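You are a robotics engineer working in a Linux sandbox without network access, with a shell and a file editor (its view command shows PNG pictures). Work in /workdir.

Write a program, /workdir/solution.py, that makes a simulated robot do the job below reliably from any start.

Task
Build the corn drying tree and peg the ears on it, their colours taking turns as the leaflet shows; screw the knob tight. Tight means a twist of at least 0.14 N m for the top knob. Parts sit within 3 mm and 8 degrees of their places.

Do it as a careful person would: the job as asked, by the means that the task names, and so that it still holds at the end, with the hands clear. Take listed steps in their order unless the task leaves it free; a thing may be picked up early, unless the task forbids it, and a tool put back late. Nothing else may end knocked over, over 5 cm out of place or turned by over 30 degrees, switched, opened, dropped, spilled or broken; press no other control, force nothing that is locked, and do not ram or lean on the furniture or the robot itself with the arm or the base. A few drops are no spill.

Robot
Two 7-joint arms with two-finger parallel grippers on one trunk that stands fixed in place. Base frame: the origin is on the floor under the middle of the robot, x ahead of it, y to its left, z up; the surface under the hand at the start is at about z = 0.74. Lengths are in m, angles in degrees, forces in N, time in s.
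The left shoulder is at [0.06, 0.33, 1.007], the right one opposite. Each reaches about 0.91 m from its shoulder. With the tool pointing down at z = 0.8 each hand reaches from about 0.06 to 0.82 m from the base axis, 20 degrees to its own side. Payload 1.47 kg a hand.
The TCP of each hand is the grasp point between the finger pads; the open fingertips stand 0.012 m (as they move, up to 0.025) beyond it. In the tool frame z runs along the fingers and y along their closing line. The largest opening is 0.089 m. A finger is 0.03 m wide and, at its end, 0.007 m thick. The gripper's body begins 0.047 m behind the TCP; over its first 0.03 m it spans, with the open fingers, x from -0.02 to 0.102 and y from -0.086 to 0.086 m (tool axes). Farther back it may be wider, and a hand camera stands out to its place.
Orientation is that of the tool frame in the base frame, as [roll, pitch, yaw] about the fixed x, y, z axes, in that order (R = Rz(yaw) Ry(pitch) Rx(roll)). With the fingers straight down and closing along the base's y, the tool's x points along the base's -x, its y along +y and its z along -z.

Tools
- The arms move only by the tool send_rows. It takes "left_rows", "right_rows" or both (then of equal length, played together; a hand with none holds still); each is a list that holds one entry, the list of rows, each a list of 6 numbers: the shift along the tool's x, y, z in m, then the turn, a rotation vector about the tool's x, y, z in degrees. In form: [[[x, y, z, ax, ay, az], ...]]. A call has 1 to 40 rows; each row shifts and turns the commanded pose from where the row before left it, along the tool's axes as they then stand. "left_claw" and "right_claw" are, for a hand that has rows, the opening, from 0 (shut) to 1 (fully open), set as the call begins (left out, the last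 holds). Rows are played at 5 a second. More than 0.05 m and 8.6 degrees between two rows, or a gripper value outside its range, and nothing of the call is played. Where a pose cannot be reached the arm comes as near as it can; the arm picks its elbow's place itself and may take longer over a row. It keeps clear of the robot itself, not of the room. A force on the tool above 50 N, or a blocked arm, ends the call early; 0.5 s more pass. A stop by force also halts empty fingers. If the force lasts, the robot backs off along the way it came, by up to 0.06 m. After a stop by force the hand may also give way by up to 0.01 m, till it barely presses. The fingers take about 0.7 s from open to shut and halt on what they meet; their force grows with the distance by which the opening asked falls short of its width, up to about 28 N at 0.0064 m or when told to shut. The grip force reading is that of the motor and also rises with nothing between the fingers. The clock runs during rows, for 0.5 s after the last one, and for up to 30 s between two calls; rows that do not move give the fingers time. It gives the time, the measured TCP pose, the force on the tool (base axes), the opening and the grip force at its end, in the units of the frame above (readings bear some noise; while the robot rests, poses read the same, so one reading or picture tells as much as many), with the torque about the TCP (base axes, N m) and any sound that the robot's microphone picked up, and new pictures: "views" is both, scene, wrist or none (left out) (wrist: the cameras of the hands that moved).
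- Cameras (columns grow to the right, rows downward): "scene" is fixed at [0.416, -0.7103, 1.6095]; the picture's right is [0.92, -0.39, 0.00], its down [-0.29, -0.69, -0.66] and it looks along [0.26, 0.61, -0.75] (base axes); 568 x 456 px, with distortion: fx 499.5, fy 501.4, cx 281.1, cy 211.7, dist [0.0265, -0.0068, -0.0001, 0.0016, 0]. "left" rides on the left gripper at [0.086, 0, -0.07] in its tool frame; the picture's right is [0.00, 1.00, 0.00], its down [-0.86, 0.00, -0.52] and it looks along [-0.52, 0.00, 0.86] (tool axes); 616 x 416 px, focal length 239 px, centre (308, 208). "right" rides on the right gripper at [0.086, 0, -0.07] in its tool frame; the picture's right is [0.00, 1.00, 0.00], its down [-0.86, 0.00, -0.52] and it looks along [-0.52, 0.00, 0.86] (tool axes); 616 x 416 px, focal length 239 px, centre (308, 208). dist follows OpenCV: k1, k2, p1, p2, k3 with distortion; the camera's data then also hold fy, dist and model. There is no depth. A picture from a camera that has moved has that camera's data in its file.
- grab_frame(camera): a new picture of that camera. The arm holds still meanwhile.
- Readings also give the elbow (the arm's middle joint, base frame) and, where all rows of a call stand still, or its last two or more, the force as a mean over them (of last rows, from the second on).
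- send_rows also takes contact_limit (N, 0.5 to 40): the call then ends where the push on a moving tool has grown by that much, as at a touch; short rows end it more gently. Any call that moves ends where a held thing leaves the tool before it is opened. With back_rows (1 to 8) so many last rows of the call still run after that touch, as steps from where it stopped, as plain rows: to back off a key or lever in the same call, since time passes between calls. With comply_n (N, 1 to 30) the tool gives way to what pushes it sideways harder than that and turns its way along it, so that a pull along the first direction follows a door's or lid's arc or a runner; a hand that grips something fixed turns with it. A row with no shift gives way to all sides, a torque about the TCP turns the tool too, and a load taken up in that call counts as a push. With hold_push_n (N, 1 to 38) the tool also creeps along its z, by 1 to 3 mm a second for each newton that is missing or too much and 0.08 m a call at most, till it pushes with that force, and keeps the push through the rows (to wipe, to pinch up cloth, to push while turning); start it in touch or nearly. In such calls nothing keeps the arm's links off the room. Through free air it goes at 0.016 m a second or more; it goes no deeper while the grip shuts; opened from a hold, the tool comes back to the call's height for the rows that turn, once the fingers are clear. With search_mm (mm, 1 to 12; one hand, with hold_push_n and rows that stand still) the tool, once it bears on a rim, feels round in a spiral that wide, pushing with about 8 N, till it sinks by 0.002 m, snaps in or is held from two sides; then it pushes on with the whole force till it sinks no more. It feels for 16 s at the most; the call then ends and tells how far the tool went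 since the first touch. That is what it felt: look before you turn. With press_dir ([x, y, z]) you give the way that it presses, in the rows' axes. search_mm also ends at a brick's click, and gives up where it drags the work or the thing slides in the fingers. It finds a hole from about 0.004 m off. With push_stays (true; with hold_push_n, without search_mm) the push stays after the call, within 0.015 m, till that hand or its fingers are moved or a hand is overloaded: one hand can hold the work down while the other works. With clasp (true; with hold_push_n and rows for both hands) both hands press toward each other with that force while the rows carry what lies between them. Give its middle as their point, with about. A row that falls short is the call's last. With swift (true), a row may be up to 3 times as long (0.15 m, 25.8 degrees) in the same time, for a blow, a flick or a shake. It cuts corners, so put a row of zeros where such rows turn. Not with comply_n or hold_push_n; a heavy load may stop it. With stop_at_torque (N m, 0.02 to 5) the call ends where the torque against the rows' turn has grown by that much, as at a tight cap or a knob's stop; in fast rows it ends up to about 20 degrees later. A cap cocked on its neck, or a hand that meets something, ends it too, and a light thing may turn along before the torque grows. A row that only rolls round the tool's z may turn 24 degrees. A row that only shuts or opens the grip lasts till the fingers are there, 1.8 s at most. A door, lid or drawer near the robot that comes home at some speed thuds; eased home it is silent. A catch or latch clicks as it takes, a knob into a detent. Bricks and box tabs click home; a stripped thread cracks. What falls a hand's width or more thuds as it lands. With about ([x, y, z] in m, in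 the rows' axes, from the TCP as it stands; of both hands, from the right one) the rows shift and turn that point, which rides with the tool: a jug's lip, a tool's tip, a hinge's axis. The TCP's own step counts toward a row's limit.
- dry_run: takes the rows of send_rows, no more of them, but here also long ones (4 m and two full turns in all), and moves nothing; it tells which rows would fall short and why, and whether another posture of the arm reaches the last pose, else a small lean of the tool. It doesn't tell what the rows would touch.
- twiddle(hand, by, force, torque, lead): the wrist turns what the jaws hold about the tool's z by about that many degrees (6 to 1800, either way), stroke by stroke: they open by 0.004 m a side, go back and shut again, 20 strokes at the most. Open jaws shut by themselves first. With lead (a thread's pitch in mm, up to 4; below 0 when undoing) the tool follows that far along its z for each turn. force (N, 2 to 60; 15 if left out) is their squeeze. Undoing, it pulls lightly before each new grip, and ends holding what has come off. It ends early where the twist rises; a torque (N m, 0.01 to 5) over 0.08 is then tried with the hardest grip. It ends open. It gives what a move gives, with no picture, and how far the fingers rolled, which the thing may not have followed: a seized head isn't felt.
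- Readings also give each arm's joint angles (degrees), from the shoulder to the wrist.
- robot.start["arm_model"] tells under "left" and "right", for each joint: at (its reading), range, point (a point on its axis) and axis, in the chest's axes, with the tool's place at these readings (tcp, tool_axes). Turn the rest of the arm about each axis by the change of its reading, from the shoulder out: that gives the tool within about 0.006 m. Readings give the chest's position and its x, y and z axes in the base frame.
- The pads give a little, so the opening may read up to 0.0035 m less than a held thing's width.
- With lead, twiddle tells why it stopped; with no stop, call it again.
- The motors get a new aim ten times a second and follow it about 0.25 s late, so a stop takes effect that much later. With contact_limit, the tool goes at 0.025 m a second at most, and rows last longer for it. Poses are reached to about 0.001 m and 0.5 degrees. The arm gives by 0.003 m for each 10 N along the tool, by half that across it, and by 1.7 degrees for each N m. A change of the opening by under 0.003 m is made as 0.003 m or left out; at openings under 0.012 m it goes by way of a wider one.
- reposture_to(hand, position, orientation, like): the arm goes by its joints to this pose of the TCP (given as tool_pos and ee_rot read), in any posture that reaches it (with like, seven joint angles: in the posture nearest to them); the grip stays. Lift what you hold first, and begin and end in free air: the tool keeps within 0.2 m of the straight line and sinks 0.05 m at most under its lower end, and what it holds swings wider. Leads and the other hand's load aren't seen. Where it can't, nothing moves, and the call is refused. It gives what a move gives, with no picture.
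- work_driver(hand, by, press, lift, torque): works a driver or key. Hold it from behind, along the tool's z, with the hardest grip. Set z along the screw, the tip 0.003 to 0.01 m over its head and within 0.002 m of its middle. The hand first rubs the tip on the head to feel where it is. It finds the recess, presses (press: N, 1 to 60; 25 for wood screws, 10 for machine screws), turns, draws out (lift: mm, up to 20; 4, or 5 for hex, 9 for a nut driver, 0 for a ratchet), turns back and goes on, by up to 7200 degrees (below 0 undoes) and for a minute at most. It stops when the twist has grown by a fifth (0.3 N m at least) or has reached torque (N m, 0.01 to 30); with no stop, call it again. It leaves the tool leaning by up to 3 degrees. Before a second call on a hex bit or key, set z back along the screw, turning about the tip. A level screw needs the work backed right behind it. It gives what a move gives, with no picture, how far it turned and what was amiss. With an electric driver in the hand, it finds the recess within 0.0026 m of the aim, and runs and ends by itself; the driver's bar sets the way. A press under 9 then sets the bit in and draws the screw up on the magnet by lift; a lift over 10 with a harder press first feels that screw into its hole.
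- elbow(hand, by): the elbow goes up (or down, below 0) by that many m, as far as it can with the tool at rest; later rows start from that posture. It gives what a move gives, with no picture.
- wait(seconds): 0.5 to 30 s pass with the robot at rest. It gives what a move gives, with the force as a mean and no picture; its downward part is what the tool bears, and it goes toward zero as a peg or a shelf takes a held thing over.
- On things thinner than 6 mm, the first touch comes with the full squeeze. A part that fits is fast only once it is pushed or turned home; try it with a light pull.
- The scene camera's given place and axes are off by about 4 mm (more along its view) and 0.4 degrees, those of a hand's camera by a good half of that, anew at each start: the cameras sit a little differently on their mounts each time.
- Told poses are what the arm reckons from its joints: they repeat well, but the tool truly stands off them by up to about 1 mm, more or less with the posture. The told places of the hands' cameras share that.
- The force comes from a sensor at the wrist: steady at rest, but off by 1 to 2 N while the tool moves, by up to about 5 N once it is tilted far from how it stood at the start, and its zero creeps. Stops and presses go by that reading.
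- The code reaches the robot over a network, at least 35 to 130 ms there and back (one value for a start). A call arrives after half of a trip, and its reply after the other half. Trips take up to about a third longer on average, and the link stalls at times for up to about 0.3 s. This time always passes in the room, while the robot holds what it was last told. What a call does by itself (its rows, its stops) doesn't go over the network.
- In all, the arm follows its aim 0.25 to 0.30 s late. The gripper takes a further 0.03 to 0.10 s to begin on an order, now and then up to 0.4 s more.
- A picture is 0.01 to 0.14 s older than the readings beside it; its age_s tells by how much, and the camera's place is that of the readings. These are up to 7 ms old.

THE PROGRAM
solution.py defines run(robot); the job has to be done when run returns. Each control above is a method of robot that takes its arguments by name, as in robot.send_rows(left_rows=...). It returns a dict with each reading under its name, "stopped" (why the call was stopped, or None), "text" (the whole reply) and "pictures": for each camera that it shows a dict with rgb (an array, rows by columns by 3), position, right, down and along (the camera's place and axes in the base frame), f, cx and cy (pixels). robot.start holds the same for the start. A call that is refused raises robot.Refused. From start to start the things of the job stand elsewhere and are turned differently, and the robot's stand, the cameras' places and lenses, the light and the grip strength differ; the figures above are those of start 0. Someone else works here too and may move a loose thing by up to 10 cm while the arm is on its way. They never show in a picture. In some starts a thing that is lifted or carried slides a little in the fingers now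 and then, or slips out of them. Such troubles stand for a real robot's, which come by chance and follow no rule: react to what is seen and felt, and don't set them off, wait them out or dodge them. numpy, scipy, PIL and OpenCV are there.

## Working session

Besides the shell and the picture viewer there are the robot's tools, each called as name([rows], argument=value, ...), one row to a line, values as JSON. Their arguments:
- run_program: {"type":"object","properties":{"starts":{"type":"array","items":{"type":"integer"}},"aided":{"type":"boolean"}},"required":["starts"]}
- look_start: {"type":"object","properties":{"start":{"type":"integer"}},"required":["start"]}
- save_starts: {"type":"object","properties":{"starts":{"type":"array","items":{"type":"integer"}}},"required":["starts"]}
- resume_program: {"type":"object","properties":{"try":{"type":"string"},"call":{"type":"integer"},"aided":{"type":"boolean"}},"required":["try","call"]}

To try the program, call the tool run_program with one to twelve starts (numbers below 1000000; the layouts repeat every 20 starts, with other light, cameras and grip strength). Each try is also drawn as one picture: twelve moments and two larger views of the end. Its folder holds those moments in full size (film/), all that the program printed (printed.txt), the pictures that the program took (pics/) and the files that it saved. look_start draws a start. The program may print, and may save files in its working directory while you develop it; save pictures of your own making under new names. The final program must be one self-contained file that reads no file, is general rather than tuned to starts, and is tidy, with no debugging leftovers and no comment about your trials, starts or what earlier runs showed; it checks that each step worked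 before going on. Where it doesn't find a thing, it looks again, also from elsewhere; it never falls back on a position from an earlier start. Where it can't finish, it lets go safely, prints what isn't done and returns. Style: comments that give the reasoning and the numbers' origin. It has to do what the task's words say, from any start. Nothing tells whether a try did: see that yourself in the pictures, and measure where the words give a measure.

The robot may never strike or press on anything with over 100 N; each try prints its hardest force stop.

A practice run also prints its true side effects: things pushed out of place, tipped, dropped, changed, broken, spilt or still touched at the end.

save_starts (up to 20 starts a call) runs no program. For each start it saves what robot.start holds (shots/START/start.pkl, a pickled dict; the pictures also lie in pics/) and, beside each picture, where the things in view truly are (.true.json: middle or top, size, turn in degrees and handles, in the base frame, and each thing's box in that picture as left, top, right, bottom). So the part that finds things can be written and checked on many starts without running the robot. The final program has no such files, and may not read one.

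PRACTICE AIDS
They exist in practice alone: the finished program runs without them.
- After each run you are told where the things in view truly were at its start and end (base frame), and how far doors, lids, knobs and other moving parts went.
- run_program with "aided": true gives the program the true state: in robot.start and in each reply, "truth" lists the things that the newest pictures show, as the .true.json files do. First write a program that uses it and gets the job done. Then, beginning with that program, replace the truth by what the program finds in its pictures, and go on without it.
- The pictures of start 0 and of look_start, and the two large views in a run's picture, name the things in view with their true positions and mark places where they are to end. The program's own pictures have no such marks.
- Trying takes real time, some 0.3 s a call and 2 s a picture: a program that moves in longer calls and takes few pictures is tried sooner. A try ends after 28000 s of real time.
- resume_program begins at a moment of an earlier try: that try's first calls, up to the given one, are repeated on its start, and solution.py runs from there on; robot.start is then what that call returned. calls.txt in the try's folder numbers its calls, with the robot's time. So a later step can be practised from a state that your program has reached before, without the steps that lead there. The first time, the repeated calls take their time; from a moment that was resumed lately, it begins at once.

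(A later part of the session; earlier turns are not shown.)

run_program(starts=[164,165,167,168,169,170,171,173], aided=true)

```text
start 164: the program ran to its end; ended at 1375 s after 464 calls; force stops 0; side effects: none; picture: runs/026_start164/film.png
truly, at the start (base frame, m): drying tree foot middle [0.606, -0.058, 0.827], turned -2.0 degrees; short spacer middle [0.41, 0.032, 0.754], turned -93.0 degrees; large peg wheel middle [0.488, -0.319, 0.758], turned -93.0 degrees; yellow corn ear middle [0.657, 0.271, 0.776], turned 18.0 degrees; red corn ear middle [0.437, 0.429, 0.772], turned -17.0 degrees; yellow corn ear middle [0.668, 0.361, 0.776], turned -62.0 degrees; red corn ear middle [0.489, 0.398, 0.772], turned 91.0 degrees; yellow corn ear middle [0.415, 0.204, 0.776], turned -90.0 degrees; red corn ear middle [0.545, 0.27, 0.776], turned -90.0 degrees; yellow corn ear middle [0.548, 0.427, 0.772], turned -70.0 degrees; red corn ear middle [0.545, 0.204, 0.776], turned -90.0 degrees; long spacer middle [0.405, -0.081, 0.774], turned -93.0 degrees; small peg wheel middle [0.67, -0.328, 0.758], turned -93.0 degrees; purple corn ear middle [0.73, 0.279, 0.772], turned 141.0 degrees; cream corn ear middle [0.545, 0.336, 0.776], turned -90.0 degrees; purple corn ear middle [0.4, 0.297, 0.776], turned 73.0 degrees
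truly, at the end (base frame, m): drying tree foot middle [0.606, -0.058, 0.827], turned -2.0 degrees; short spacer middle [0.605, -0.058, 0.767], turned -99.0 degrees; large peg wheel middle [0.605, -0.058, 0.791], turned -151.0 degrees; yellow corn ear middle [0.558, 0.028, 0.817], turned 5.0 degrees; red corn ear middle [0.633, 0.037, 0.817], turned -80.0 degrees; yellow corn ear middle [0.652, -0.144, 0.817], turned -105.0 degrees; red corn ear middle [0.578, -0.152, 0.817], turned 114.0 degrees; yellow corn ear middle [0.52, -0.105, 0.817], turned -125.0 degrees; red corn ear middle [0.699, -0.085, 0.817], turned 102.0 degrees; yellow corn ear middle [0.691, -0.01, 0.817], turned -151.0 degrees; red corn ear middle [0.511, -0.03, 0.817], turned 168.0 degrees; long spacer middle [0.605, -0.059, 0.833], turned -145.0 degrees; small peg wheel middle [0.606, -0.058, 0.877], turned -90.0 degrees; purple corn ear middle [0.73, 0.279, 0.772], turned 141.0 degrees; cream corn ear middle [0.544, 0.336, 0.776], turned -90.0 degrees; cream corn ear middle [0.648, 0.213, 0.776], turned -25.0 degrees
DROP short spacer 0.039 58.2
Mishap: dev
DROP long spacer 0.067 425.5
Mishap: dev
DROP washer 0.071 581.9
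Mishap: dev
Not done: the tree lacks 1 x knob, 3 x purple ear, 3 x cream ear
Not done: the knob is not tight.
real 1621 cpu 168 pics 173

start 165: the program ran to its end; ended at 1511 s after 466 calls; force stops 0; side effects: tree washer is still touched; picture: runs/026_start165/film.png
truly, at the start (base frame, m): drying tree foot middle [0.641, -0.04, 0.827], turned -86.0 degrees; short spacer middle [0.396, 0.04, 0.754], turned -83.0 degrees; large peg wheel middle [0.488, -0.31, 0.758], turned -90.0 degrees; yellow corn ear middle [0.675, 0.336, 0.776], turned -90.0 degrees; red corn ear middle [0.442, 0.43, 0.772], turned 117.0 degrees; yellow corn ear middle [0.621, 0.229, 0.776], turned -156.0 degrees; red corn ear middle [0.364, 0.369, 0.772], turned -123.0 degrees; yellow corn ear middle [0.662, 0.178, 0.776], turned 107.0 degrees; red corn ear middle [0.726, 0.337, 0.772], turned 59.0 degrees; yellow corn ear middle [0.599, 0.355, 0.776], turned -46.0 degrees; red corn ear middle [0.545, 0.204, 0.776], turned -90.0 degrees; long spacer middle [0.411, -0.072, 0.774], turned -83.0 degrees; small peg wheel middle [0.67, -0.31, 0.758], turned -90.0 degrees; purple corn ear middle [0.675, 0.27, 0.776], turned -90.0 degrees; cream corn ear middle [0.571, 0.444, 0.772], turned -111.0 degrees; purple corn ear middle [0.508, 0.267, 0.776], turned -84.0 degrees
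truly, at the end (base frame, m): drying tree foot middle [0.641, -0.04, 0.827], turned -86.0 degrees; short spacer middle [0.641, -0.04, 0.767], turned -118.0 degrees; large peg wheel middle [0.641, -0.04, 0.791], turned -171.0 degrees; yellow corn ear middle [0.626, 0.057, 0.817], turned -158.0 degrees; red corn ear middle [0.699, 0.04, 0.816], turned 132.0 degrees; yellow corn ear middle [0.46, 0.059, 0.755], turned -58.0 degrees; red corn ear middle [0.584, -0.119, 0.818], turned 165.0 degrees; yellow corn ear middle [0.657, -0.137, 0.817], turned -24.0 degrees; red corn ear middle [0.562, 0.018, 0.818], turned 3.0 degrees; yellow corn ear middle [0.739, -0.025, 0.816], turned -27.0 degrees; red corn ear middle [0.72, -0.098, 0.816], turned -92.0 degrees; long spacer middle [0.749, -0.151, 0.77], turned 37.0 degrees; small peg wheel middle [0.67, -0.306, 0.758], turned -105.0 degrees; purple corn ear middle [0.432, 0.181, 0.776], turned 9.0 degrees; brass collar middle [0.47, 0.351, 1.005], turned 79.0 degrees; top knob middle [0.393, 0.097, 0.756], turned -84.0 degrees
DROP short spacer 0.071 72.0
Mishap: dev
DROP long spacer 0.066 517.2
Mishap: dev
Mishap: the long spacer cannot be put in place with this grip
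Mishap: the long spacer cannot be put in place with this grip
DROP washer 0.11 1220.6
Mishap: dev
Mishap: the washer cannot be put in place with this grip
Mishap: the washer does not go down to its seat
Mishap: the washer does not go down to its seat
Mishap: the washer does not go down to its seat
Mishap: the washer does not go down to its seat
Mishap: the washer does not go down to its seat
Not done: the tree lacks 1 x long spacer, 1 x small wheel, 1 x washer, 1 x knob, 3 x purple ear, 3 x cream ear
Not done: the knob is not tight.
real 1915 cpu 246 pics 183

start 167: the program ran to its end; ended at 1260 s after 419 calls; force stops 0; side effects: none; picture: runs/026_start167/film.png
truly, at the start (base frame, m): drying tree foot middle [0.562, 0.094, 0.827], turned 175.0 degrees; short spacer middle [0.403, 0.034, 0.754], turned -96.0 degrees; large peg wheel middle [0.488, -0.26, 0.758], turned -90.0 degrees; yellow corn ear middle [0.734, 0.461, 0.772], turned 164.0 degrees; red corn ear middle [0.428, 0.337, 0.776], turned 166.0 degrees; yellow corn ear middle [0.638, 0.337, 0.776], turned 99.0 degrees; red corn ear middle [0.383, 0.457, 0.772], turned -7.0 degrees; yellow corn ear middle [0.415, 0.254, 0.776], turned -90.0 degrees; red corn ear middle [0.545, 0.32, 0.776], turned -90.0 degrees; yellow corn ear middle [0.602, 0.41, 0.776], turned -59.0 degrees; red corn ear middle [0.674, 0.23, 0.776], turned 38.0 degrees; long spacer middle [0.391, -0.079, 0.774], turned -96.0 degrees; small peg wheel middle [0.67, -0.26, 0.758], turned -90.0 degrees; purple corn ear middle [0.687, 0.369, 0.776], turned 88.0 degrees; cream corn ear middle [0.595, 0.49, 0.772], turned -74.0 degrees; purple corn ear middle [0.481, 0.466, 0.772], turned 116.0 degrees
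truly, at the end (base frame, m): drying tree foot middle [0.563, 0.094, 0.827], turned 175.0 degrees; short spacer middle [0.563, 0.094, 0.767], turned -68.0 degrees; large peg wheel middle [0.563, 0.094, 0.791], turned -103.0 degrees; yellow corn ear middle [0.48, 0.042, 0.817], turned 64.0 degrees; red corn ear middle [0.541, -0.002, 0.817], turned 26.0 degrees; yellow corn ear middle [0.51, 0.177, 0.817], turned 4.0 degrees; red corn ear middle [0.584, 0.189, 0.817], turned -17.0 degrees; yellow corn ear middle [0.614, 0.011, 0.817], turned -138.0 degrees; red corn ear middle [0.467, 0.116, 0.817], turned -11.0 degrees; yellow corn ear middle [0.646, 0.146, 0.817], turned -77.0 degrees; red corn ear middle [0.657, 0.072, 0.817], turned -87.0 degrees; long spacer middle [0.563, 0.094, 0.833], turned -120.0 degrees; small peg wheel middle [0.563, 0.094, 0.877], turned -58.0 degrees; purple corn ear middle [0.687, 0.369, 0.776], turned 88.0 degrees; cream corn ear middle [0.595, 0.49, 0.772], turned -74.0 degrees; purple corn ear middle [0.481, 0.466, 0.772], turned 116.0 degrees
DROP short spacer 0.091 52.4
Mishap: dev
DROP large wheel 0.078 132.8
Mishap: dev
DROP long spacer 0.103 387.2
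Mishap: dev
DROP washer 0.116 524.4
Mishap: dev
Not done: the tree lacks 1 x knob, 3 x purple ear, 3 x cream ear
Not done: the knob is not tight.
real 1510 cpu 161 pics 158

start 168: the program ran to its end; ended at 1673 s after 457 calls; force stops 0; side effects: none; picture: runs/026_start168/film.png
truly, at the start (base frame, m): drying tree foot middle [0.515, -0.109, 0.827], turned -108.0 degrees; short spacer middle [0.345, -0.038, 0.754], turned -93.0 degrees; large peg wheel middle [0.438, -0.36, 0.758], turned -90.0 degrees; yellow corn ear middle [0.625, 0.258, 0.776], turned -21.0 degrees; red corn ear middle [0.434, 0.349, 0.772], turned -45.0 degrees; yellow corn ear middle [0.606, 0.364, 0.772], turned -103.0 degrees; red corn ear middle [0.328, 0.345, 0.772], turned 91.0 degrees; yellow corn ear middle [0.365, 0.154, 0.776], turned -90.0 degrees; red corn ear middle [0.495, 0.22, 0.776], turned -90.0 degrees; yellow corn ear middle [0.566, 0.267, 0.776], turned -176.0 degrees; red corn ear middle [0.519, 0.147, 0.776], turned -91.0 degrees; long spacer middle [0.339, -0.15, 0.774], turned -93.0 degrees; small peg wheel middle [0.62, -0.36, 0.758], turned -90.0 degrees; purple corn ear middle [0.61, 0.195, 0.776], turned 174.0 degrees; cream corn ear middle [0.542, 0.357, 0.772], turned 98.0 degrees; purple corn ear middle [0.45, 0.237, 0.776], turned -81.0 degrees
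truly, at the end (base frame, m): drying tree foot middle [0.515, -0.109, 0.827], turned -108.0 degrees; short spacer middle [0.515, -0.109, 0.767], turned -80.0 degrees; large peg wheel middle [0.515, -0.109, 0.791], turned -61.0 degrees; yellow corn ear middle [0.43, -0.155, 0.817], turned -107.0 degrees; red corn ear middle [0.421, -0.081, 0.817], turned -134.0 degrees; yellow corn ear middle [0.601, -0.061, 0.817], turned -122.0 degrees; red corn ear middle [0.609, -0.136, 0.817], turned 83.0 degrees; yellow corn ear middle [0.562, -0.194, 0.817], turned -137.0 degrees; red corn ear middle [0.487, -0.202, 0.817], turned -160.0 degrees; yellow corn ear middle [0.468, -0.022, 0.817], turned 170.0 degrees; red corn ear middle [0.543, -0.014, 0.817], turned -155.0 degrees; long spacer middle [0.451, 0.03, 0.77], turned 132.0 degrees; small peg wheel middle [0.621, -0.359, 0.762], turned -75.0 degrees; purple corn ear middle [0.61, 0.195, 0.776], turned 174.0 degrees; cream corn ear middle [0.542, 0.357, 0.772], turned 98.0 degrees; purple corn ear middle [0.45, 0.237, 0.776], turned -81.0 degrees
DROP short spacer 0.098 56.9
Mishap: dev
DROP long spacer 0.091 349.4
Mishap: dev
DROP washer 0.097 494.7
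Mishap: dev
Mishap: the yellow ear cannot be put in place with this grip
Mishap: the fingers met something beside the large wheel
Mishap: no long spacer is to be seen
Mishap: no long spacer is to be seen
Mishap: no long spacer is to be seen
Not done: the tree lacks 1 x long spacer, 1 x small wheel, 1 x washer, 1 x knob, 3 x purple ear, 3 x cream ear
Not done: the knob is not tight.
real 2288 cpu 627 pics 217

start 169: the program ran to its end; ended at 1539 s after 445 calls; force stops 0; side effects: none; picture: runs/026_start169/film.png
truly, at the start (base frame, m): drying tree foot middle [0.682, -0.176, 0.827], turned -150.0 degrees; short spacer middle [0.438, -0.109, 0.754], turned -86.0 degrees; large peg wheel middle [0.538, -0.471, 0.758], turned -94.0 degrees; yellow corn ear middle [0.725, 0.186, 0.776], turned -90.0 degrees; red corn ear middle [0.45, 0.194, 0.776], turned -11.0 degrees; yellow corn ear middle [0.732, 0.067, 0.776], turned -19.0 degrees; red corn ear middle [0.475, 0.275, 0.772], turned 24.0 degrees; yellow corn ear middle [0.465, 0.054, 0.776], turned -90.0 degrees; red corn ear middle [0.599, 0.094, 0.776], turned -32.0 degrees; yellow corn ear middle [0.589, 0.258, 0.772], turned 40.0 degrees; red corn ear middle [0.609, 0.036, 0.776], turned 64.0 degrees; long spacer middle [0.446, -0.222, 0.774], turned -86.0 degrees; small peg wheel middle [0.719, -0.484, 0.758], turned -94.0 degrees; purple corn ear middle [0.784, 0.173, 0.772], turned -122.0 degrees; cream corn ear middle [0.611, 0.155, 0.776], turned 104.0 degrees; purple corn ear middle [0.47, 0.154, 0.776], turned -129.0 degrees
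truly, at the end (base frame, m): drying tree foot middle [0.589, -0.14, 0.827], turned -174.0 degrees; short spacer middle [0.589, -0.14, 0.767], turned -76.0 degrees; large peg wheel middle [0.589, -0.14, 0.791], turned -29.0 degrees; yellow corn ear middle [0.616, -0.235, 0.817], turned -26.0 degrees; red corn ear middle [0.504, -0.093, 0.817], turned -36.0 degrees; yellow corn ear middle [0.495, -0.167, 0.817], turned -25.0 degrees; red corn ear middle [0.675, -0.188, 0.817], turned 60.0 degrees; yellow corn ear middle [0.563, -0.046, 0.817], turned -73.0 degrees; red corn ear middle [0.541, -0.226, 0.817], turned -11.0 degrees; yellow corn ear middle [0.683, -0.114, 0.817], turned 1.0 degrees; red corn ear middle [0.636, -0.055, 0.817], turned 77.0 degrees; long spacer middle [0.589, -0.14, 0.833], turned -141.0 degrees; small peg wheel middle [0.589, -0.14, 0.877], turned -44.0 degrees; purple corn ear middle [0.784, 0.173, 0.772], turned -122.0 degrees; cream corn ear middle [0.611, 0.155, 0.776], turned 104.0 degrees; purple corn ear middle [0.47, 0.154, 0.776], turned -129.0 degrees
DROP large wheel 0.079 122.5
Mishap: dev
DROP washer 0.078 435.0
Mishap: dev
Mishap: the left hand fell short of its aim
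Mishap: the washer cannot be put in place with this grip
Mishap: no long spacer is to be seen
Mishap: no long spacer is to be seen
Not done: the tree lacks 1 x knob, 3 x purple ear, 3 x cream ear
Not done: the knob is not tight.
real 2052 cpu 448 pics 206

start 170: the program ran to its end; ended at 1110 s after 278 calls; force stops 0; side effects: none; picture: runs/026_start170/film.png
truly, at the start (base frame, m): drying tree foot middle [0.593, 0.016, 0.827], turned 48.0 degrees; short spacer middle [0.408, 0.077, 0.754], turned -92.0 degrees; large peg wheel middle [0.49, -0.273, 0.758], turned -90.0 degrees; yellow corn ear middle [0.735, 0.272, 0.772], turned -153.0 degrees; red corn ear middle [0.481, 0.468, 0.772], turned -42.0 degrees; yellow corn ear middle [0.61, 0.32, 0.776], turned -90.0 degrees; red corn ear middle [0.455, 0.374, 0.776], turned 120.0 degrees; yellow corn ear middle [0.415, 0.254, 0.776], turned -90.0 degrees; red corn ear middle [0.545, 0.32, 0.776], turned -90.0 degrees; yellow corn ear middle [0.61, 0.386, 0.776], turned -90.0 degrees; red corn ear middle [0.661, 0.24, 0.776], turned -163.0 degrees; long spacer middle [0.404, -0.036, 0.774], turned -92.0 degrees; small peg wheel middle [0.672, -0.275, 0.758], turned -90.0 degrees; purple corn ear middle [0.699, 0.458, 0.772], turned 97.0 degrees; cream corn ear middle [0.572, 0.493, 0.772], turned 4.0 degrees; purple corn ear middle [0.525, 0.37, 0.776], turned 171.0 degrees
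truly, at the end (base frame, m): drying tree foot middle [0.593, 0.016, 0.827], turned 48.0 degrees; short spacer middle [0.593, 0.016, 0.767], turned 173.0 degrees; large peg wheel middle [0.593, 0.016, 0.791], turned -91.0 degrees; yellow corn ear middle [0.592, -0.081, 0.817], turned 158.0 degrees; red corn ear middle [0.664, 0.084, 0.817], turned -77.0 degrees; yellow corn ear middle [0.495, 0.018, 0.817], turned -100.0 degrees; red corn ear middle [0.523, -0.051, 0.817], turned 76.0 degrees; yellow corn ear middle [0.595, 0.115, 0.817], turned -96.0 degrees; red corn ear middle [0.661, -0.054, 0.817], turned 134.0 degrees; yellow corn ear middle [0.691, 0.015, 0.817], turned -96.0 degrees; red corn ear middle [0.526, 0.086, 0.817], turned -161.0 degrees; long spacer middle [0.476, -0.013, 0.77], turned -43.0 degrees; small peg wheel middle [0.672, -0.275, 0.758], turned -90.0 degrees; purple corn ear middle [0.524, 0.371, 0.776], turned 171.0 degrees; cream corn ear middle [0.366, 0.439, 0.772], turned -58.0 degrees; purple corn ear middle [0.479, 0.255, 0.776], turned -90.0 degrees
DROP short spacer 0.065 53.0
Mishap: dev
DROP large wheel 0.079 171.8
Mishap: dev
DROP long spacer 0.1 419.6
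Mishap: dev
Mishap: the long spacer is no longer where it was
Mishap: the long spacer is no longer where it was
Mishap: no long spacer is to be seen
Mishap: no long spacer is to be seen
Mishap: no long spacer is to be seen
Not done: the tree lacks 1 x long spacer, 1 x small wheel, 1 x washer, 1 x knob, 3 x purple ear, 3 x cream ear
Not done: the knob is not tight.
real 1527 cpu 470 pics 144

start 171: the program ran to its end; ended at 637 s after 202 calls; force stops 0; side effects: none; picture: runs/026_start171/film.png
truly, at the start (base frame, m): drying tree foot middle [0.572, -0.12, 0.827], turned 101.0 degrees; short spacer middle [0.341, -0.104, 0.754], turned -93.0 degrees; large peg wheel middle [0.432, -0.424, 0.758], turned -94.0 degrees; yellow corn ear middle [0.633, 0.262, 0.776], turned -139.0 degrees; red corn ear middle [0.47, 0.233, 0.776], turned -23.0 degrees; yellow corn ear middle [0.56, 0.17, 0.776], turned -90.0 degrees; red corn ear middle [0.347, 0.256, 0.776], turned -67.0 degrees; yellow corn ear middle [0.351, 0.079, 0.776], turned -7.0 degrees; red corn ear middle [0.685, 0.19, 0.772], turned -60.0 degrees; yellow corn ear middle [0.395, 0.334, 0.772], turned -45.0 degrees; red corn ear middle [0.495, 0.104, 0.776], turned -90.0 degrees; long spacer middle [0.334, -0.216, 0.774], turned -93.0 degrees; small peg wheel middle [0.613, -0.438, 0.758], turned -94.0 degrees; purple corn ear middle [0.625, 0.17, 0.776], turned -90.0 degrees; cream corn ear middle [0.539, 0.295, 0.772], turned -161.0 degrees; purple corn ear middle [0.43, 0.17, 0.776], turned -90.0 degrees
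truly, at the end (base frame, m): drying tree foot middle [0.572, -0.12, 0.827], turned 101.0 degrees; large peg wheel middle [0.572, -0.12, 0.791], turned -55.0 degrees; yellow corn ear middle [0.651, -0.063, 0.817], turned 177.0 degrees; red corn ear middle [0.475, -0.103, 0.817], turned -107.0 degrees; yellow corn ear middle [0.515, -0.04, 0.817], turned -106.0 degrees; red corn ear middle [0.589, -0.024, 0.817], turned -82.0 degrees; yellow corn ear middle [0.628, -0.199, 0.817], turned -43.0 degrees; red corn ear middle [0.556, -0.216, 0.817], turned -86.0 degrees; yellow corn ear middle [0.492, -0.177, 0.817], turned -123.0 degrees; red corn ear middle [0.668, -0.136, 0.817], turned -89.0 degrees; long spacer middle [0.572, -0.12, 0.833], turned -31.0 degrees; small peg wheel middle [0.572, -0.12, 0.877], turned -55.0 degrees; purple corn ear middle [0.625, 0.17, 0.776], turned -90.0 degrees; cream corn ear middle [0.539, 0.295, 0.772], turned -161.0 degrees; purple corn ear middle [0.43, 0.17, 0.776], turned -90.0 degrees; cream corn ear middle [0.475, 0.306, 0.772], turned 102.0 degrees
DROP short spacer 0.066 54.0
Mishap: dev
DROP long spacer 0.064 343.4
Mishap: dev
Mishap: the long spacer cannot be put in place with this grip
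DROP washer 0.079 581.6
Mishap: dev
Not done: the tree lacks 1 x knob, 3 x purple ear, 3 x cream ear
Not done: the knob is not tight.
real 833 cpu 103 pics 83

start 173: the program ran to its end; ended at 674 s after 216 calls; force stops 0; side effects: none; picture: runs/026_start173/film.png
truly, at the start (base frame, m): drying tree foot middle [0.663, -0.002, 0.827], turned -24.0 degrees; short spacer middle [0.456, 0.016, 0.754], turned -85.0 degrees; large peg wheel middle [0.539, -0.293, 0.758], turned -92.0 degrees; yellow corn ear middle [0.784, 0.375, 0.772], turned -57.0 degrees; red corn ear middle [0.465, 0.27, 0.776], turned -90.0 degrees; yellow corn ear middle [0.728, 0.294, 0.776], turned 96.0 degrees; red corn ear middle [0.512, 0.414, 0.772], turned 38.0 degrees; yellow corn ear middle [0.465, 0.204, 0.776], turned -90.0 degrees; red corn ear middle [0.595, 0.27, 0.776], turned -90.0 degrees; yellow corn ear middle [0.661, 0.411, 0.772], turned 126.0 degrees; red corn ear middle [0.616, 0.21, 0.776], turned -168.0 degrees; long spacer middle [0.467, -0.096, 0.774], turned -85.0 degrees; small peg wheel middle [0.721, -0.3, 0.758], turned -92.0 degrees; purple corn ear middle [0.784, 0.243, 0.772], turned 147.0 degrees; cream corn ear middle [0.572, 0.44, 0.772], turned -162.0 degrees; purple corn ear middle [0.531, 0.289, 0.776], turned -95.0 degrees
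truly, at the end (base frame, m): drying tree foot middle [0.641, -0.011, 0.827], turned -25.0 degrees; short spacer middle [0.642, -0.011, 0.767], turned 179.0 degrees; large peg wheel middle [0.642, -0.011, 0.791], turned -35.0 degrees; yellow corn ear middle [0.738, 0.007, 0.817], turned -40.0 degrees; red corn ear middle [0.561, 0.045, 0.817], turned -155.0 degrees; yellow corn ear middle [0.624, 0.086, 0.817], turned 79.0 degrees; red corn ear middle [0.697, 0.07, 0.817], turned -8.0 degrees; yellow corn ear middle [0.659, -0.107, 0.817], turned -69.0 degrees; red corn ear middle [0.585, -0.091, 0.817], turned -128.0 degrees; yellow corn ear middle [0.546, -0.028, 0.817], turned 80.0 degrees; red corn ear middle [0.721, -0.066, 0.817], turned 104.0 degrees; long spacer middle [0.642, -0.011, 0.833], turned 79.0 degrees; small peg wheel middle [0.642, -0.011, 0.877], turned -80.0 degrees; purple corn ear middle [0.784, 0.243, 0.772], turned 147.0 degrees; cream corn ear middle [0.572, 0.44, 0.772], turned -162.0 degrees; purple corn ear middle [0.53, 0.289, 0.776], turned -95.0 degrees
DROP short spacer 0.062 74.8
Mishap: dev
DROP large wheel 0.089 149.3
Mishap: dev
DROP long spacer 0.097 411.7
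Mishap: dev
DROP washer 0.086 589.4
Mishap: dev
Not done: the tree lacks 1 x knob, 3 x purple ear, 3 x cream ear
Not done: the knob is not tight.
real 834 cpu 90 pics 86
```

```bash
cd /workdir; n=$(grep -n "washer cannot be put" runs/026_start165/trace.txt | head -1 | cut -d: -f1); sed -n "$((n-42)),$((n+22))p" runs/026_start165/trace.txt | grep -v "fit place_exactly" | sed 's/ Tz.*e\[[^]]*\]//; s/[a-z_0-9]*\/\([a-z_0-9]*\/[a-z_0-9]*\/[a-z_0-9]*\)/\1/' | cut -c1-170; grep -B12 "grip/set_opening" runs/026_start165/trace.txt | grep "place_exactly washer" | tail -9 | cut -c25-120
```

```text
1254.5 l go/_move1/move [ 460.4  349.5 1030.1] h-0 t0 w88.4 F[-0.1 -1.3  0.3]  
1258.7 r go/_move1/move [641.  -38.3 927.4] h28 t0 w41.6 F[0.1 0.2 0.2] PIC158 
1261.0 r pick/reach_down/feel [642.1 -39.2 897.9] h29 t0 w41.6 F[0.  0.6 0.4]  
1262.5 r pick/grip/set_opening [642.1 -39.2 898.1] h29 t0 w30.8 F[-0.3  0.4  0.7]  
1266.0 r go/_move1/move [ 670.7 -306.7  852.6] h-0 t-0 w30.8 F[-0.1  0.4  0. ] PIC159 
      fit exactly small wheel [ 669.9 -306.3  817.8] d[-0.3  0.4 -0.5] ax[ 0.1 -0.9] yaw14.9 s0.83 n1
1269.5 r put/lower/feel [ 671.9 -305.9  785.6] h-0 t-0 w30.8 F[-0.2  0.2 -0.5]  
1271.0 r put/lower/feel [ 672.4 -305.6  779.3] h-0 t-0 w30.8 F[-0.2  0.3  0.3]  stopped in row 5 (right hand): the force on the tool changed by as much as was asked; the 
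1272.0 r put/release/set_opening [ 672.4 -305.6  779.3] h-0 t-0 w42.4 F[-0.1  0.3  0.4]  
1273.2 r withdraw/_move1/move [ 671.4 -307.1  816.6] h-0 t-0 w42.4 F[-0.2  0.5  0.4] PIC160 
1276.5 r go/_move1/move [ 539.5  -70.7 1030.2] h0 t10 w88.8 F[-0.2  0.4  0. ] PIC161 
      fit track large wheel [641.4 -37.  776.5] d[ 0.7  1.1 -0.5] ax[-0.1 -0.4] yaw13.9 s0.95 n1
## OFF [('long spacer', None)]
1287.9 r go/_move1/move [640.2 -42.8 902.8] h79 t46 w35.6 F[-0.3 -0.6  0.3] PIC162 
1291.3 r pick/reach_down/feel [639.8 -47.2 847.6] h79 t46 w35.6 F[-0.2 -0.2  0.3]  
1292.5 r pick/grip/set_opening [639.7 -47.3 847.4] h79 t46 w25.2 F[-0.3 -0.2  0.4]  
1298.3 r go/_move1/move [ 748.4 -157.3  858.5] h80 t50 w25.2 F[ 0.  -0.5  0.2] PIC163 
1299.5 r go/keep_elbow_up/command [ 748.5 -157.3  858.9] h80 t50 w25.2 F[-0.3 -0.4 -0.2]  right hand out of reach, approached as far as the arm can: row 1
      fit exactly long spacer [ 749.9 -146.5  814.3] d[ 0.4  3.8 -0. ] ax[ 0.5 -3.7] yaw14.8 s0.86 n1
1302.9 r put/lower/feel [ 748.8 -157.9  791.1] h80 t46 w25.2 F[-0.3 -0.3  0.5]  
1304.7 r put/lower/feel [ 748.9 -157.8  784.3] h80 t46 w25.2 F[-0.2 -0.7  0.8]  stopped in row 6 (right hand): the force on the tool changed by as much as was asked; the 
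1305.7 r put/release/set_opening [ 748.9 -157.8  784.2] h80 t46 w35.2 F[-0.1 -0.5  0.2]  
1307.3 r withdraw/_move1/move [ 748.3 -158.5  848.5] h80 t46 w35.2 F[-0.5 -0.2  0.4] PIC164 
1312.2 r go/_move1/move [ 538.5  -70.4 1029.9] h-0 t10 w88.8 F[-0.2  0.4  0. ] PIC165 
      fit track large wheel [641.  -36.8 776.7] d[-0.4  0.3 -0.3] ax[-0.1 -0.5] yaw14.0 s0.95 n1
1318.8 r go/_move1/move [ 338.7 -359.2 1029.4] h-0 t0 w88.8 F[-0.2  0.6  0.4]  
1325.3 l go/_move1/move [529.1 -72.5 849.5] h-145 t-32 w33.6 F[-0.2 -1.6  0.5] PIC166 
1329.6 l pick/reach_down/feel [528.2 -75.9 770.2] h-145 t-32 w33.6 F[-0.3 -1.7  0.6]  
1330.7 l pick/grip/set_opening [528.2 -75.9 770.4] h-145 t-32 w23.2 F[-0.2 -1.7  0.8]  
1336.0 l go/_move1/move [476.5  56.2 845. ] h-130 t-32 w23.2 F[-0.2 -2.2  0.2] PIC167 
      fit exactly washer [480.4  60.9 813.8] d[ 0.9  1.1 -0.8] ax[6.5 7.9] yaw15.0 s0.84 n1
## Mishap: the washer cannot be put in place with this grip
1342.6 l go/_move1/move [492.1  81.5 843.3] h-120 t48 w23.2 F[-0.7 -0.9 -1.3] PIC168 
      fit exactly washer [476.9  55.6 830.9] d[-0.3 -0.2 -0.9] ax[27.9 50. ] yaw-15.0 s0.71 n1
      fit exactly washer [477.1  55.8 832.6] d[-0.2 -0.  -0.8] ax[28.2 49.9] yaw-15.3 s0.66 n1
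1346.2 l put/lower/feel [492.2  81.6 790.3] h-120 t48 w23.2 F[-0.8 -0.7 -1. ]  stopped in row 13 (left hand): the force on the tool changed by as much as was asked; the c
1348.2 l put/_move1/move [491.9  81.  843.7] h-120 t47 w23.2 F[-0.9 -0.7 -1.4]  
1353.3 l go/_move1/move [492.3  81.1 843.8] h-120 t48 w23.2 F[-1.1 -0.8 -1.4] PIC169 
      fit exactly washer [476.9  55.3 830.7] d[-0.2  0.  -0.5] ax[28.6 49.6] yaw-15.8 s0.73 n1
      fit exactly washer [476.8  55.3 830.5] d[-0.3  0.  -0.9] ax[28.7 49.6] yaw-15.9 s0.71 n1
1356.7 l put/lower/feel [492.   80.9 789.8] h-120 t48 w23.2 F[-0.9 -0.7 -0.4]  stopped in row 13 (left hand): the force on the tool changed by as much as was asked; the c
1358.7 l put/_move1/move [494.3  82.3 844. ] h-120 t48 w23.2 F[-0.9 -0.7 -1.4]  
1363.8 l go/_move1/move [493.1  81.7 843.7] h-120 t48 w23.2 F[-0.7 -0.8 -1.1] PIC170 
      fit exactly washer [477.8  55.6 830.2] d[ 0.  -0.1 -0.7] ax[28.4 49.8] yaw-15.5 s0.72 n1
      fit exactly washer [477.9  55.6 830.5] d[ 0.1 -0.2 -0.7] ax[27.9 50.1] yaw-15.0 s0.73 n1
1367.3 l put/lower/feel [494.   81.6 789.2] h-120 t48 w23.2 F[-0.9 -0.4  0. ]  stopped in row 13 (left hand): the force on the tool changed by as much as was asked; the c
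1369.4 l put/_move1/move [491.5  82.1 843.1] h-120 t48 w23.2 F[-0.6 -0.8 -1.3]  
## Mishap: the washer does not go down to its seat
1376.0 l go/_move1/move [491.8  81.7 843.8] h-120 t48 w23.2 F[-0.8 -1.  -1.3] PIC171 
      fit exactly washer [476.9  55.4 829.1] d[ 0.4 -0.3 -0.9] ax[28.8 49.5] yaw-16.0 s0.81 n1
1379.3 l put/lower/feel [492.7  81.1 789.8] h-120 t48 w23.2 F[-0.7 -0.5 -0.1]  stopped in row 13 (left hand): the force on the tool changed by as much as was asked; the c
1381.4 l put/_move1/move [492.1  83.1 843.3] h-120 t48 w23.2 F[-0.7 -0.8 -1.4]  
1386.4 l go/_move1/move [492.3  83.2 843.7] h-120 t48 w23.2 F[-0.8 -0.8 -1.4] PIC172 
      fit exactly washer [477.4  56.7 828.9] d[-0.1 -0.1 -0.4] ax[28.3 49.8] yaw-15.5 s0.84 n1
washer [532.1 -73.1 740. ] d[-0.   0.5  0. ] ax[0. 0.] yaw0.0 s0.90 n1
washer [532.  -73.1 740. ] d[1.9 1.  0. ] ax[0. 0.] yaw0.0 s0.90 n1
washer [527.5 -76.3 753.5] d[ 0.2  0.4 -0.2] ax[48.2 30.9] yaw-57.3 s0.65 n1
washer [527.6 -76.4 753.6] d[ 1.  -0.2 -0.1] ax[46.3 33.8] yaw-53.9 s0.56 n1
washer [527.8 -75.9 753.5] d[ 1.   1.1 -0.2] ax[53.2 21.1] yaw-68.3 s0.61 n1
washer [524.3 -78.6 753.6] d[-0.3 -0.1 -0.1] ax[28.2 49.9] yaw-29.5 s0.46 n1
washer [521.8 -76.5 753.1] d[-0.3 -0.8 -0.6] ax[56.5 -8.5] yaw6.9 s0.45 n1
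washer [524.9 -81.  752.9] d[-0.9 -0.5 -0.8] ax[14.6 54.9] yaw-14.9 s0.51 n1
washer [531.3 -78.2 753.6] d[-0.6 -1.2 -0.1] ax[-55.1  15.7] yaw74.1 s0.46 n1
```

```bash
cd /workdir/dev && sed -n 1,30p t23.py | cut -c1-260
```

```text
# offline: replay each survey of a drop run; compare fallen things with the truth; plan the recovery
from t8 import *
import re
def alltruth(V):
    out=[]
    for v in V:
        for t in v.e['truth'] or []:
            if not any(o['name']==t['name'] and apart(o['centre'],t['centre'])<.004 for o in out): out.append(t)
    return out
def surveys(d):
    log=pickle.load(open(f'/workdir/runs/{d}/log.pkl','rb'));G=[];done=0
    for i,e in enumerate(log):
        if e['opening']>.088 and i>1:
            if not(G and G[-1][-1]==i-1): G.append([])
            G[-1].append(i)
    return log,G
def state(j,log,upto):
    j.tree.done=[];j.tree.wheels={};L=open(j.dir+'/trace.txt').read();L=L[:L.index(f' PIC{upto} ')]
    for m in re.finditer(r'fit (confirm|track) (.*?) \[(.*?)\] .* yaw(\S+) s(\S+)',L):
        if float(m[5])<.5: continue
        b=np.array([float(x) for x in m[3].split()])/1000;n=m[2]
        if n=='foot' or n in WHEELS: j.tree.shift_to(b)
        if n in WHEELS: j.tree.wheels[n]=Thing(n,b,yaw=float(m[4]))
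        if m[1]=='confirm':
            c=[s for s in STEPS if name_of(s)==n and s not in j.tree.done and (s[1] is None or s[0] in j.tree.wheels)]
            if c: j.tree.done.append(min(c,key=lambda s:apart(j.tree.target(s).seat.base,b)))
def tryplan(j,t):
    step=next(s for s in STEPS if name_of(s)==t.name and s not in j.tree.done);tg=j.tree.target(step);out=[];keep=list(j.table.loose)
    j.pick=lambda a,th,hi,lo:(out.append(f'{a.side[0]} h{lo[1]:.0f} t{lo[2]}'),j.table.loose.remove(th))
    j.set_down=lambda a,h:(out.append(f"{'bed' if h.seat.lying else 'stand'}{h.seat.middle[:2].round(2)}"),j.table.loose.append(h.seat))
```

```bash
cd /workdir; ls; wc -l src/*.py; cat build.sh
```

```text
__pycache__
build.sh
dev
lib_dev.py
pics
runs
shots
solution.py
src
start0
summ.py
v
  266 src/10_head.py
  253 src/20_view.py
  253 src/30_find.py
  245 src/40_arm.py
  165 src/50_plan.py
  258 src/60_scene.py
  389 src/70_job.py
 1829 total
#!/bin/sh
# ./build.sh [final]
cat src/*.py > lib_dev.py
if [ "$1" = final ]; then cat src/*.py > solution.py; else cat src/*.py $1 dev/hook.py > solution.py; fi
python3 -m py_compile solution.py && wc -l solution.py
```

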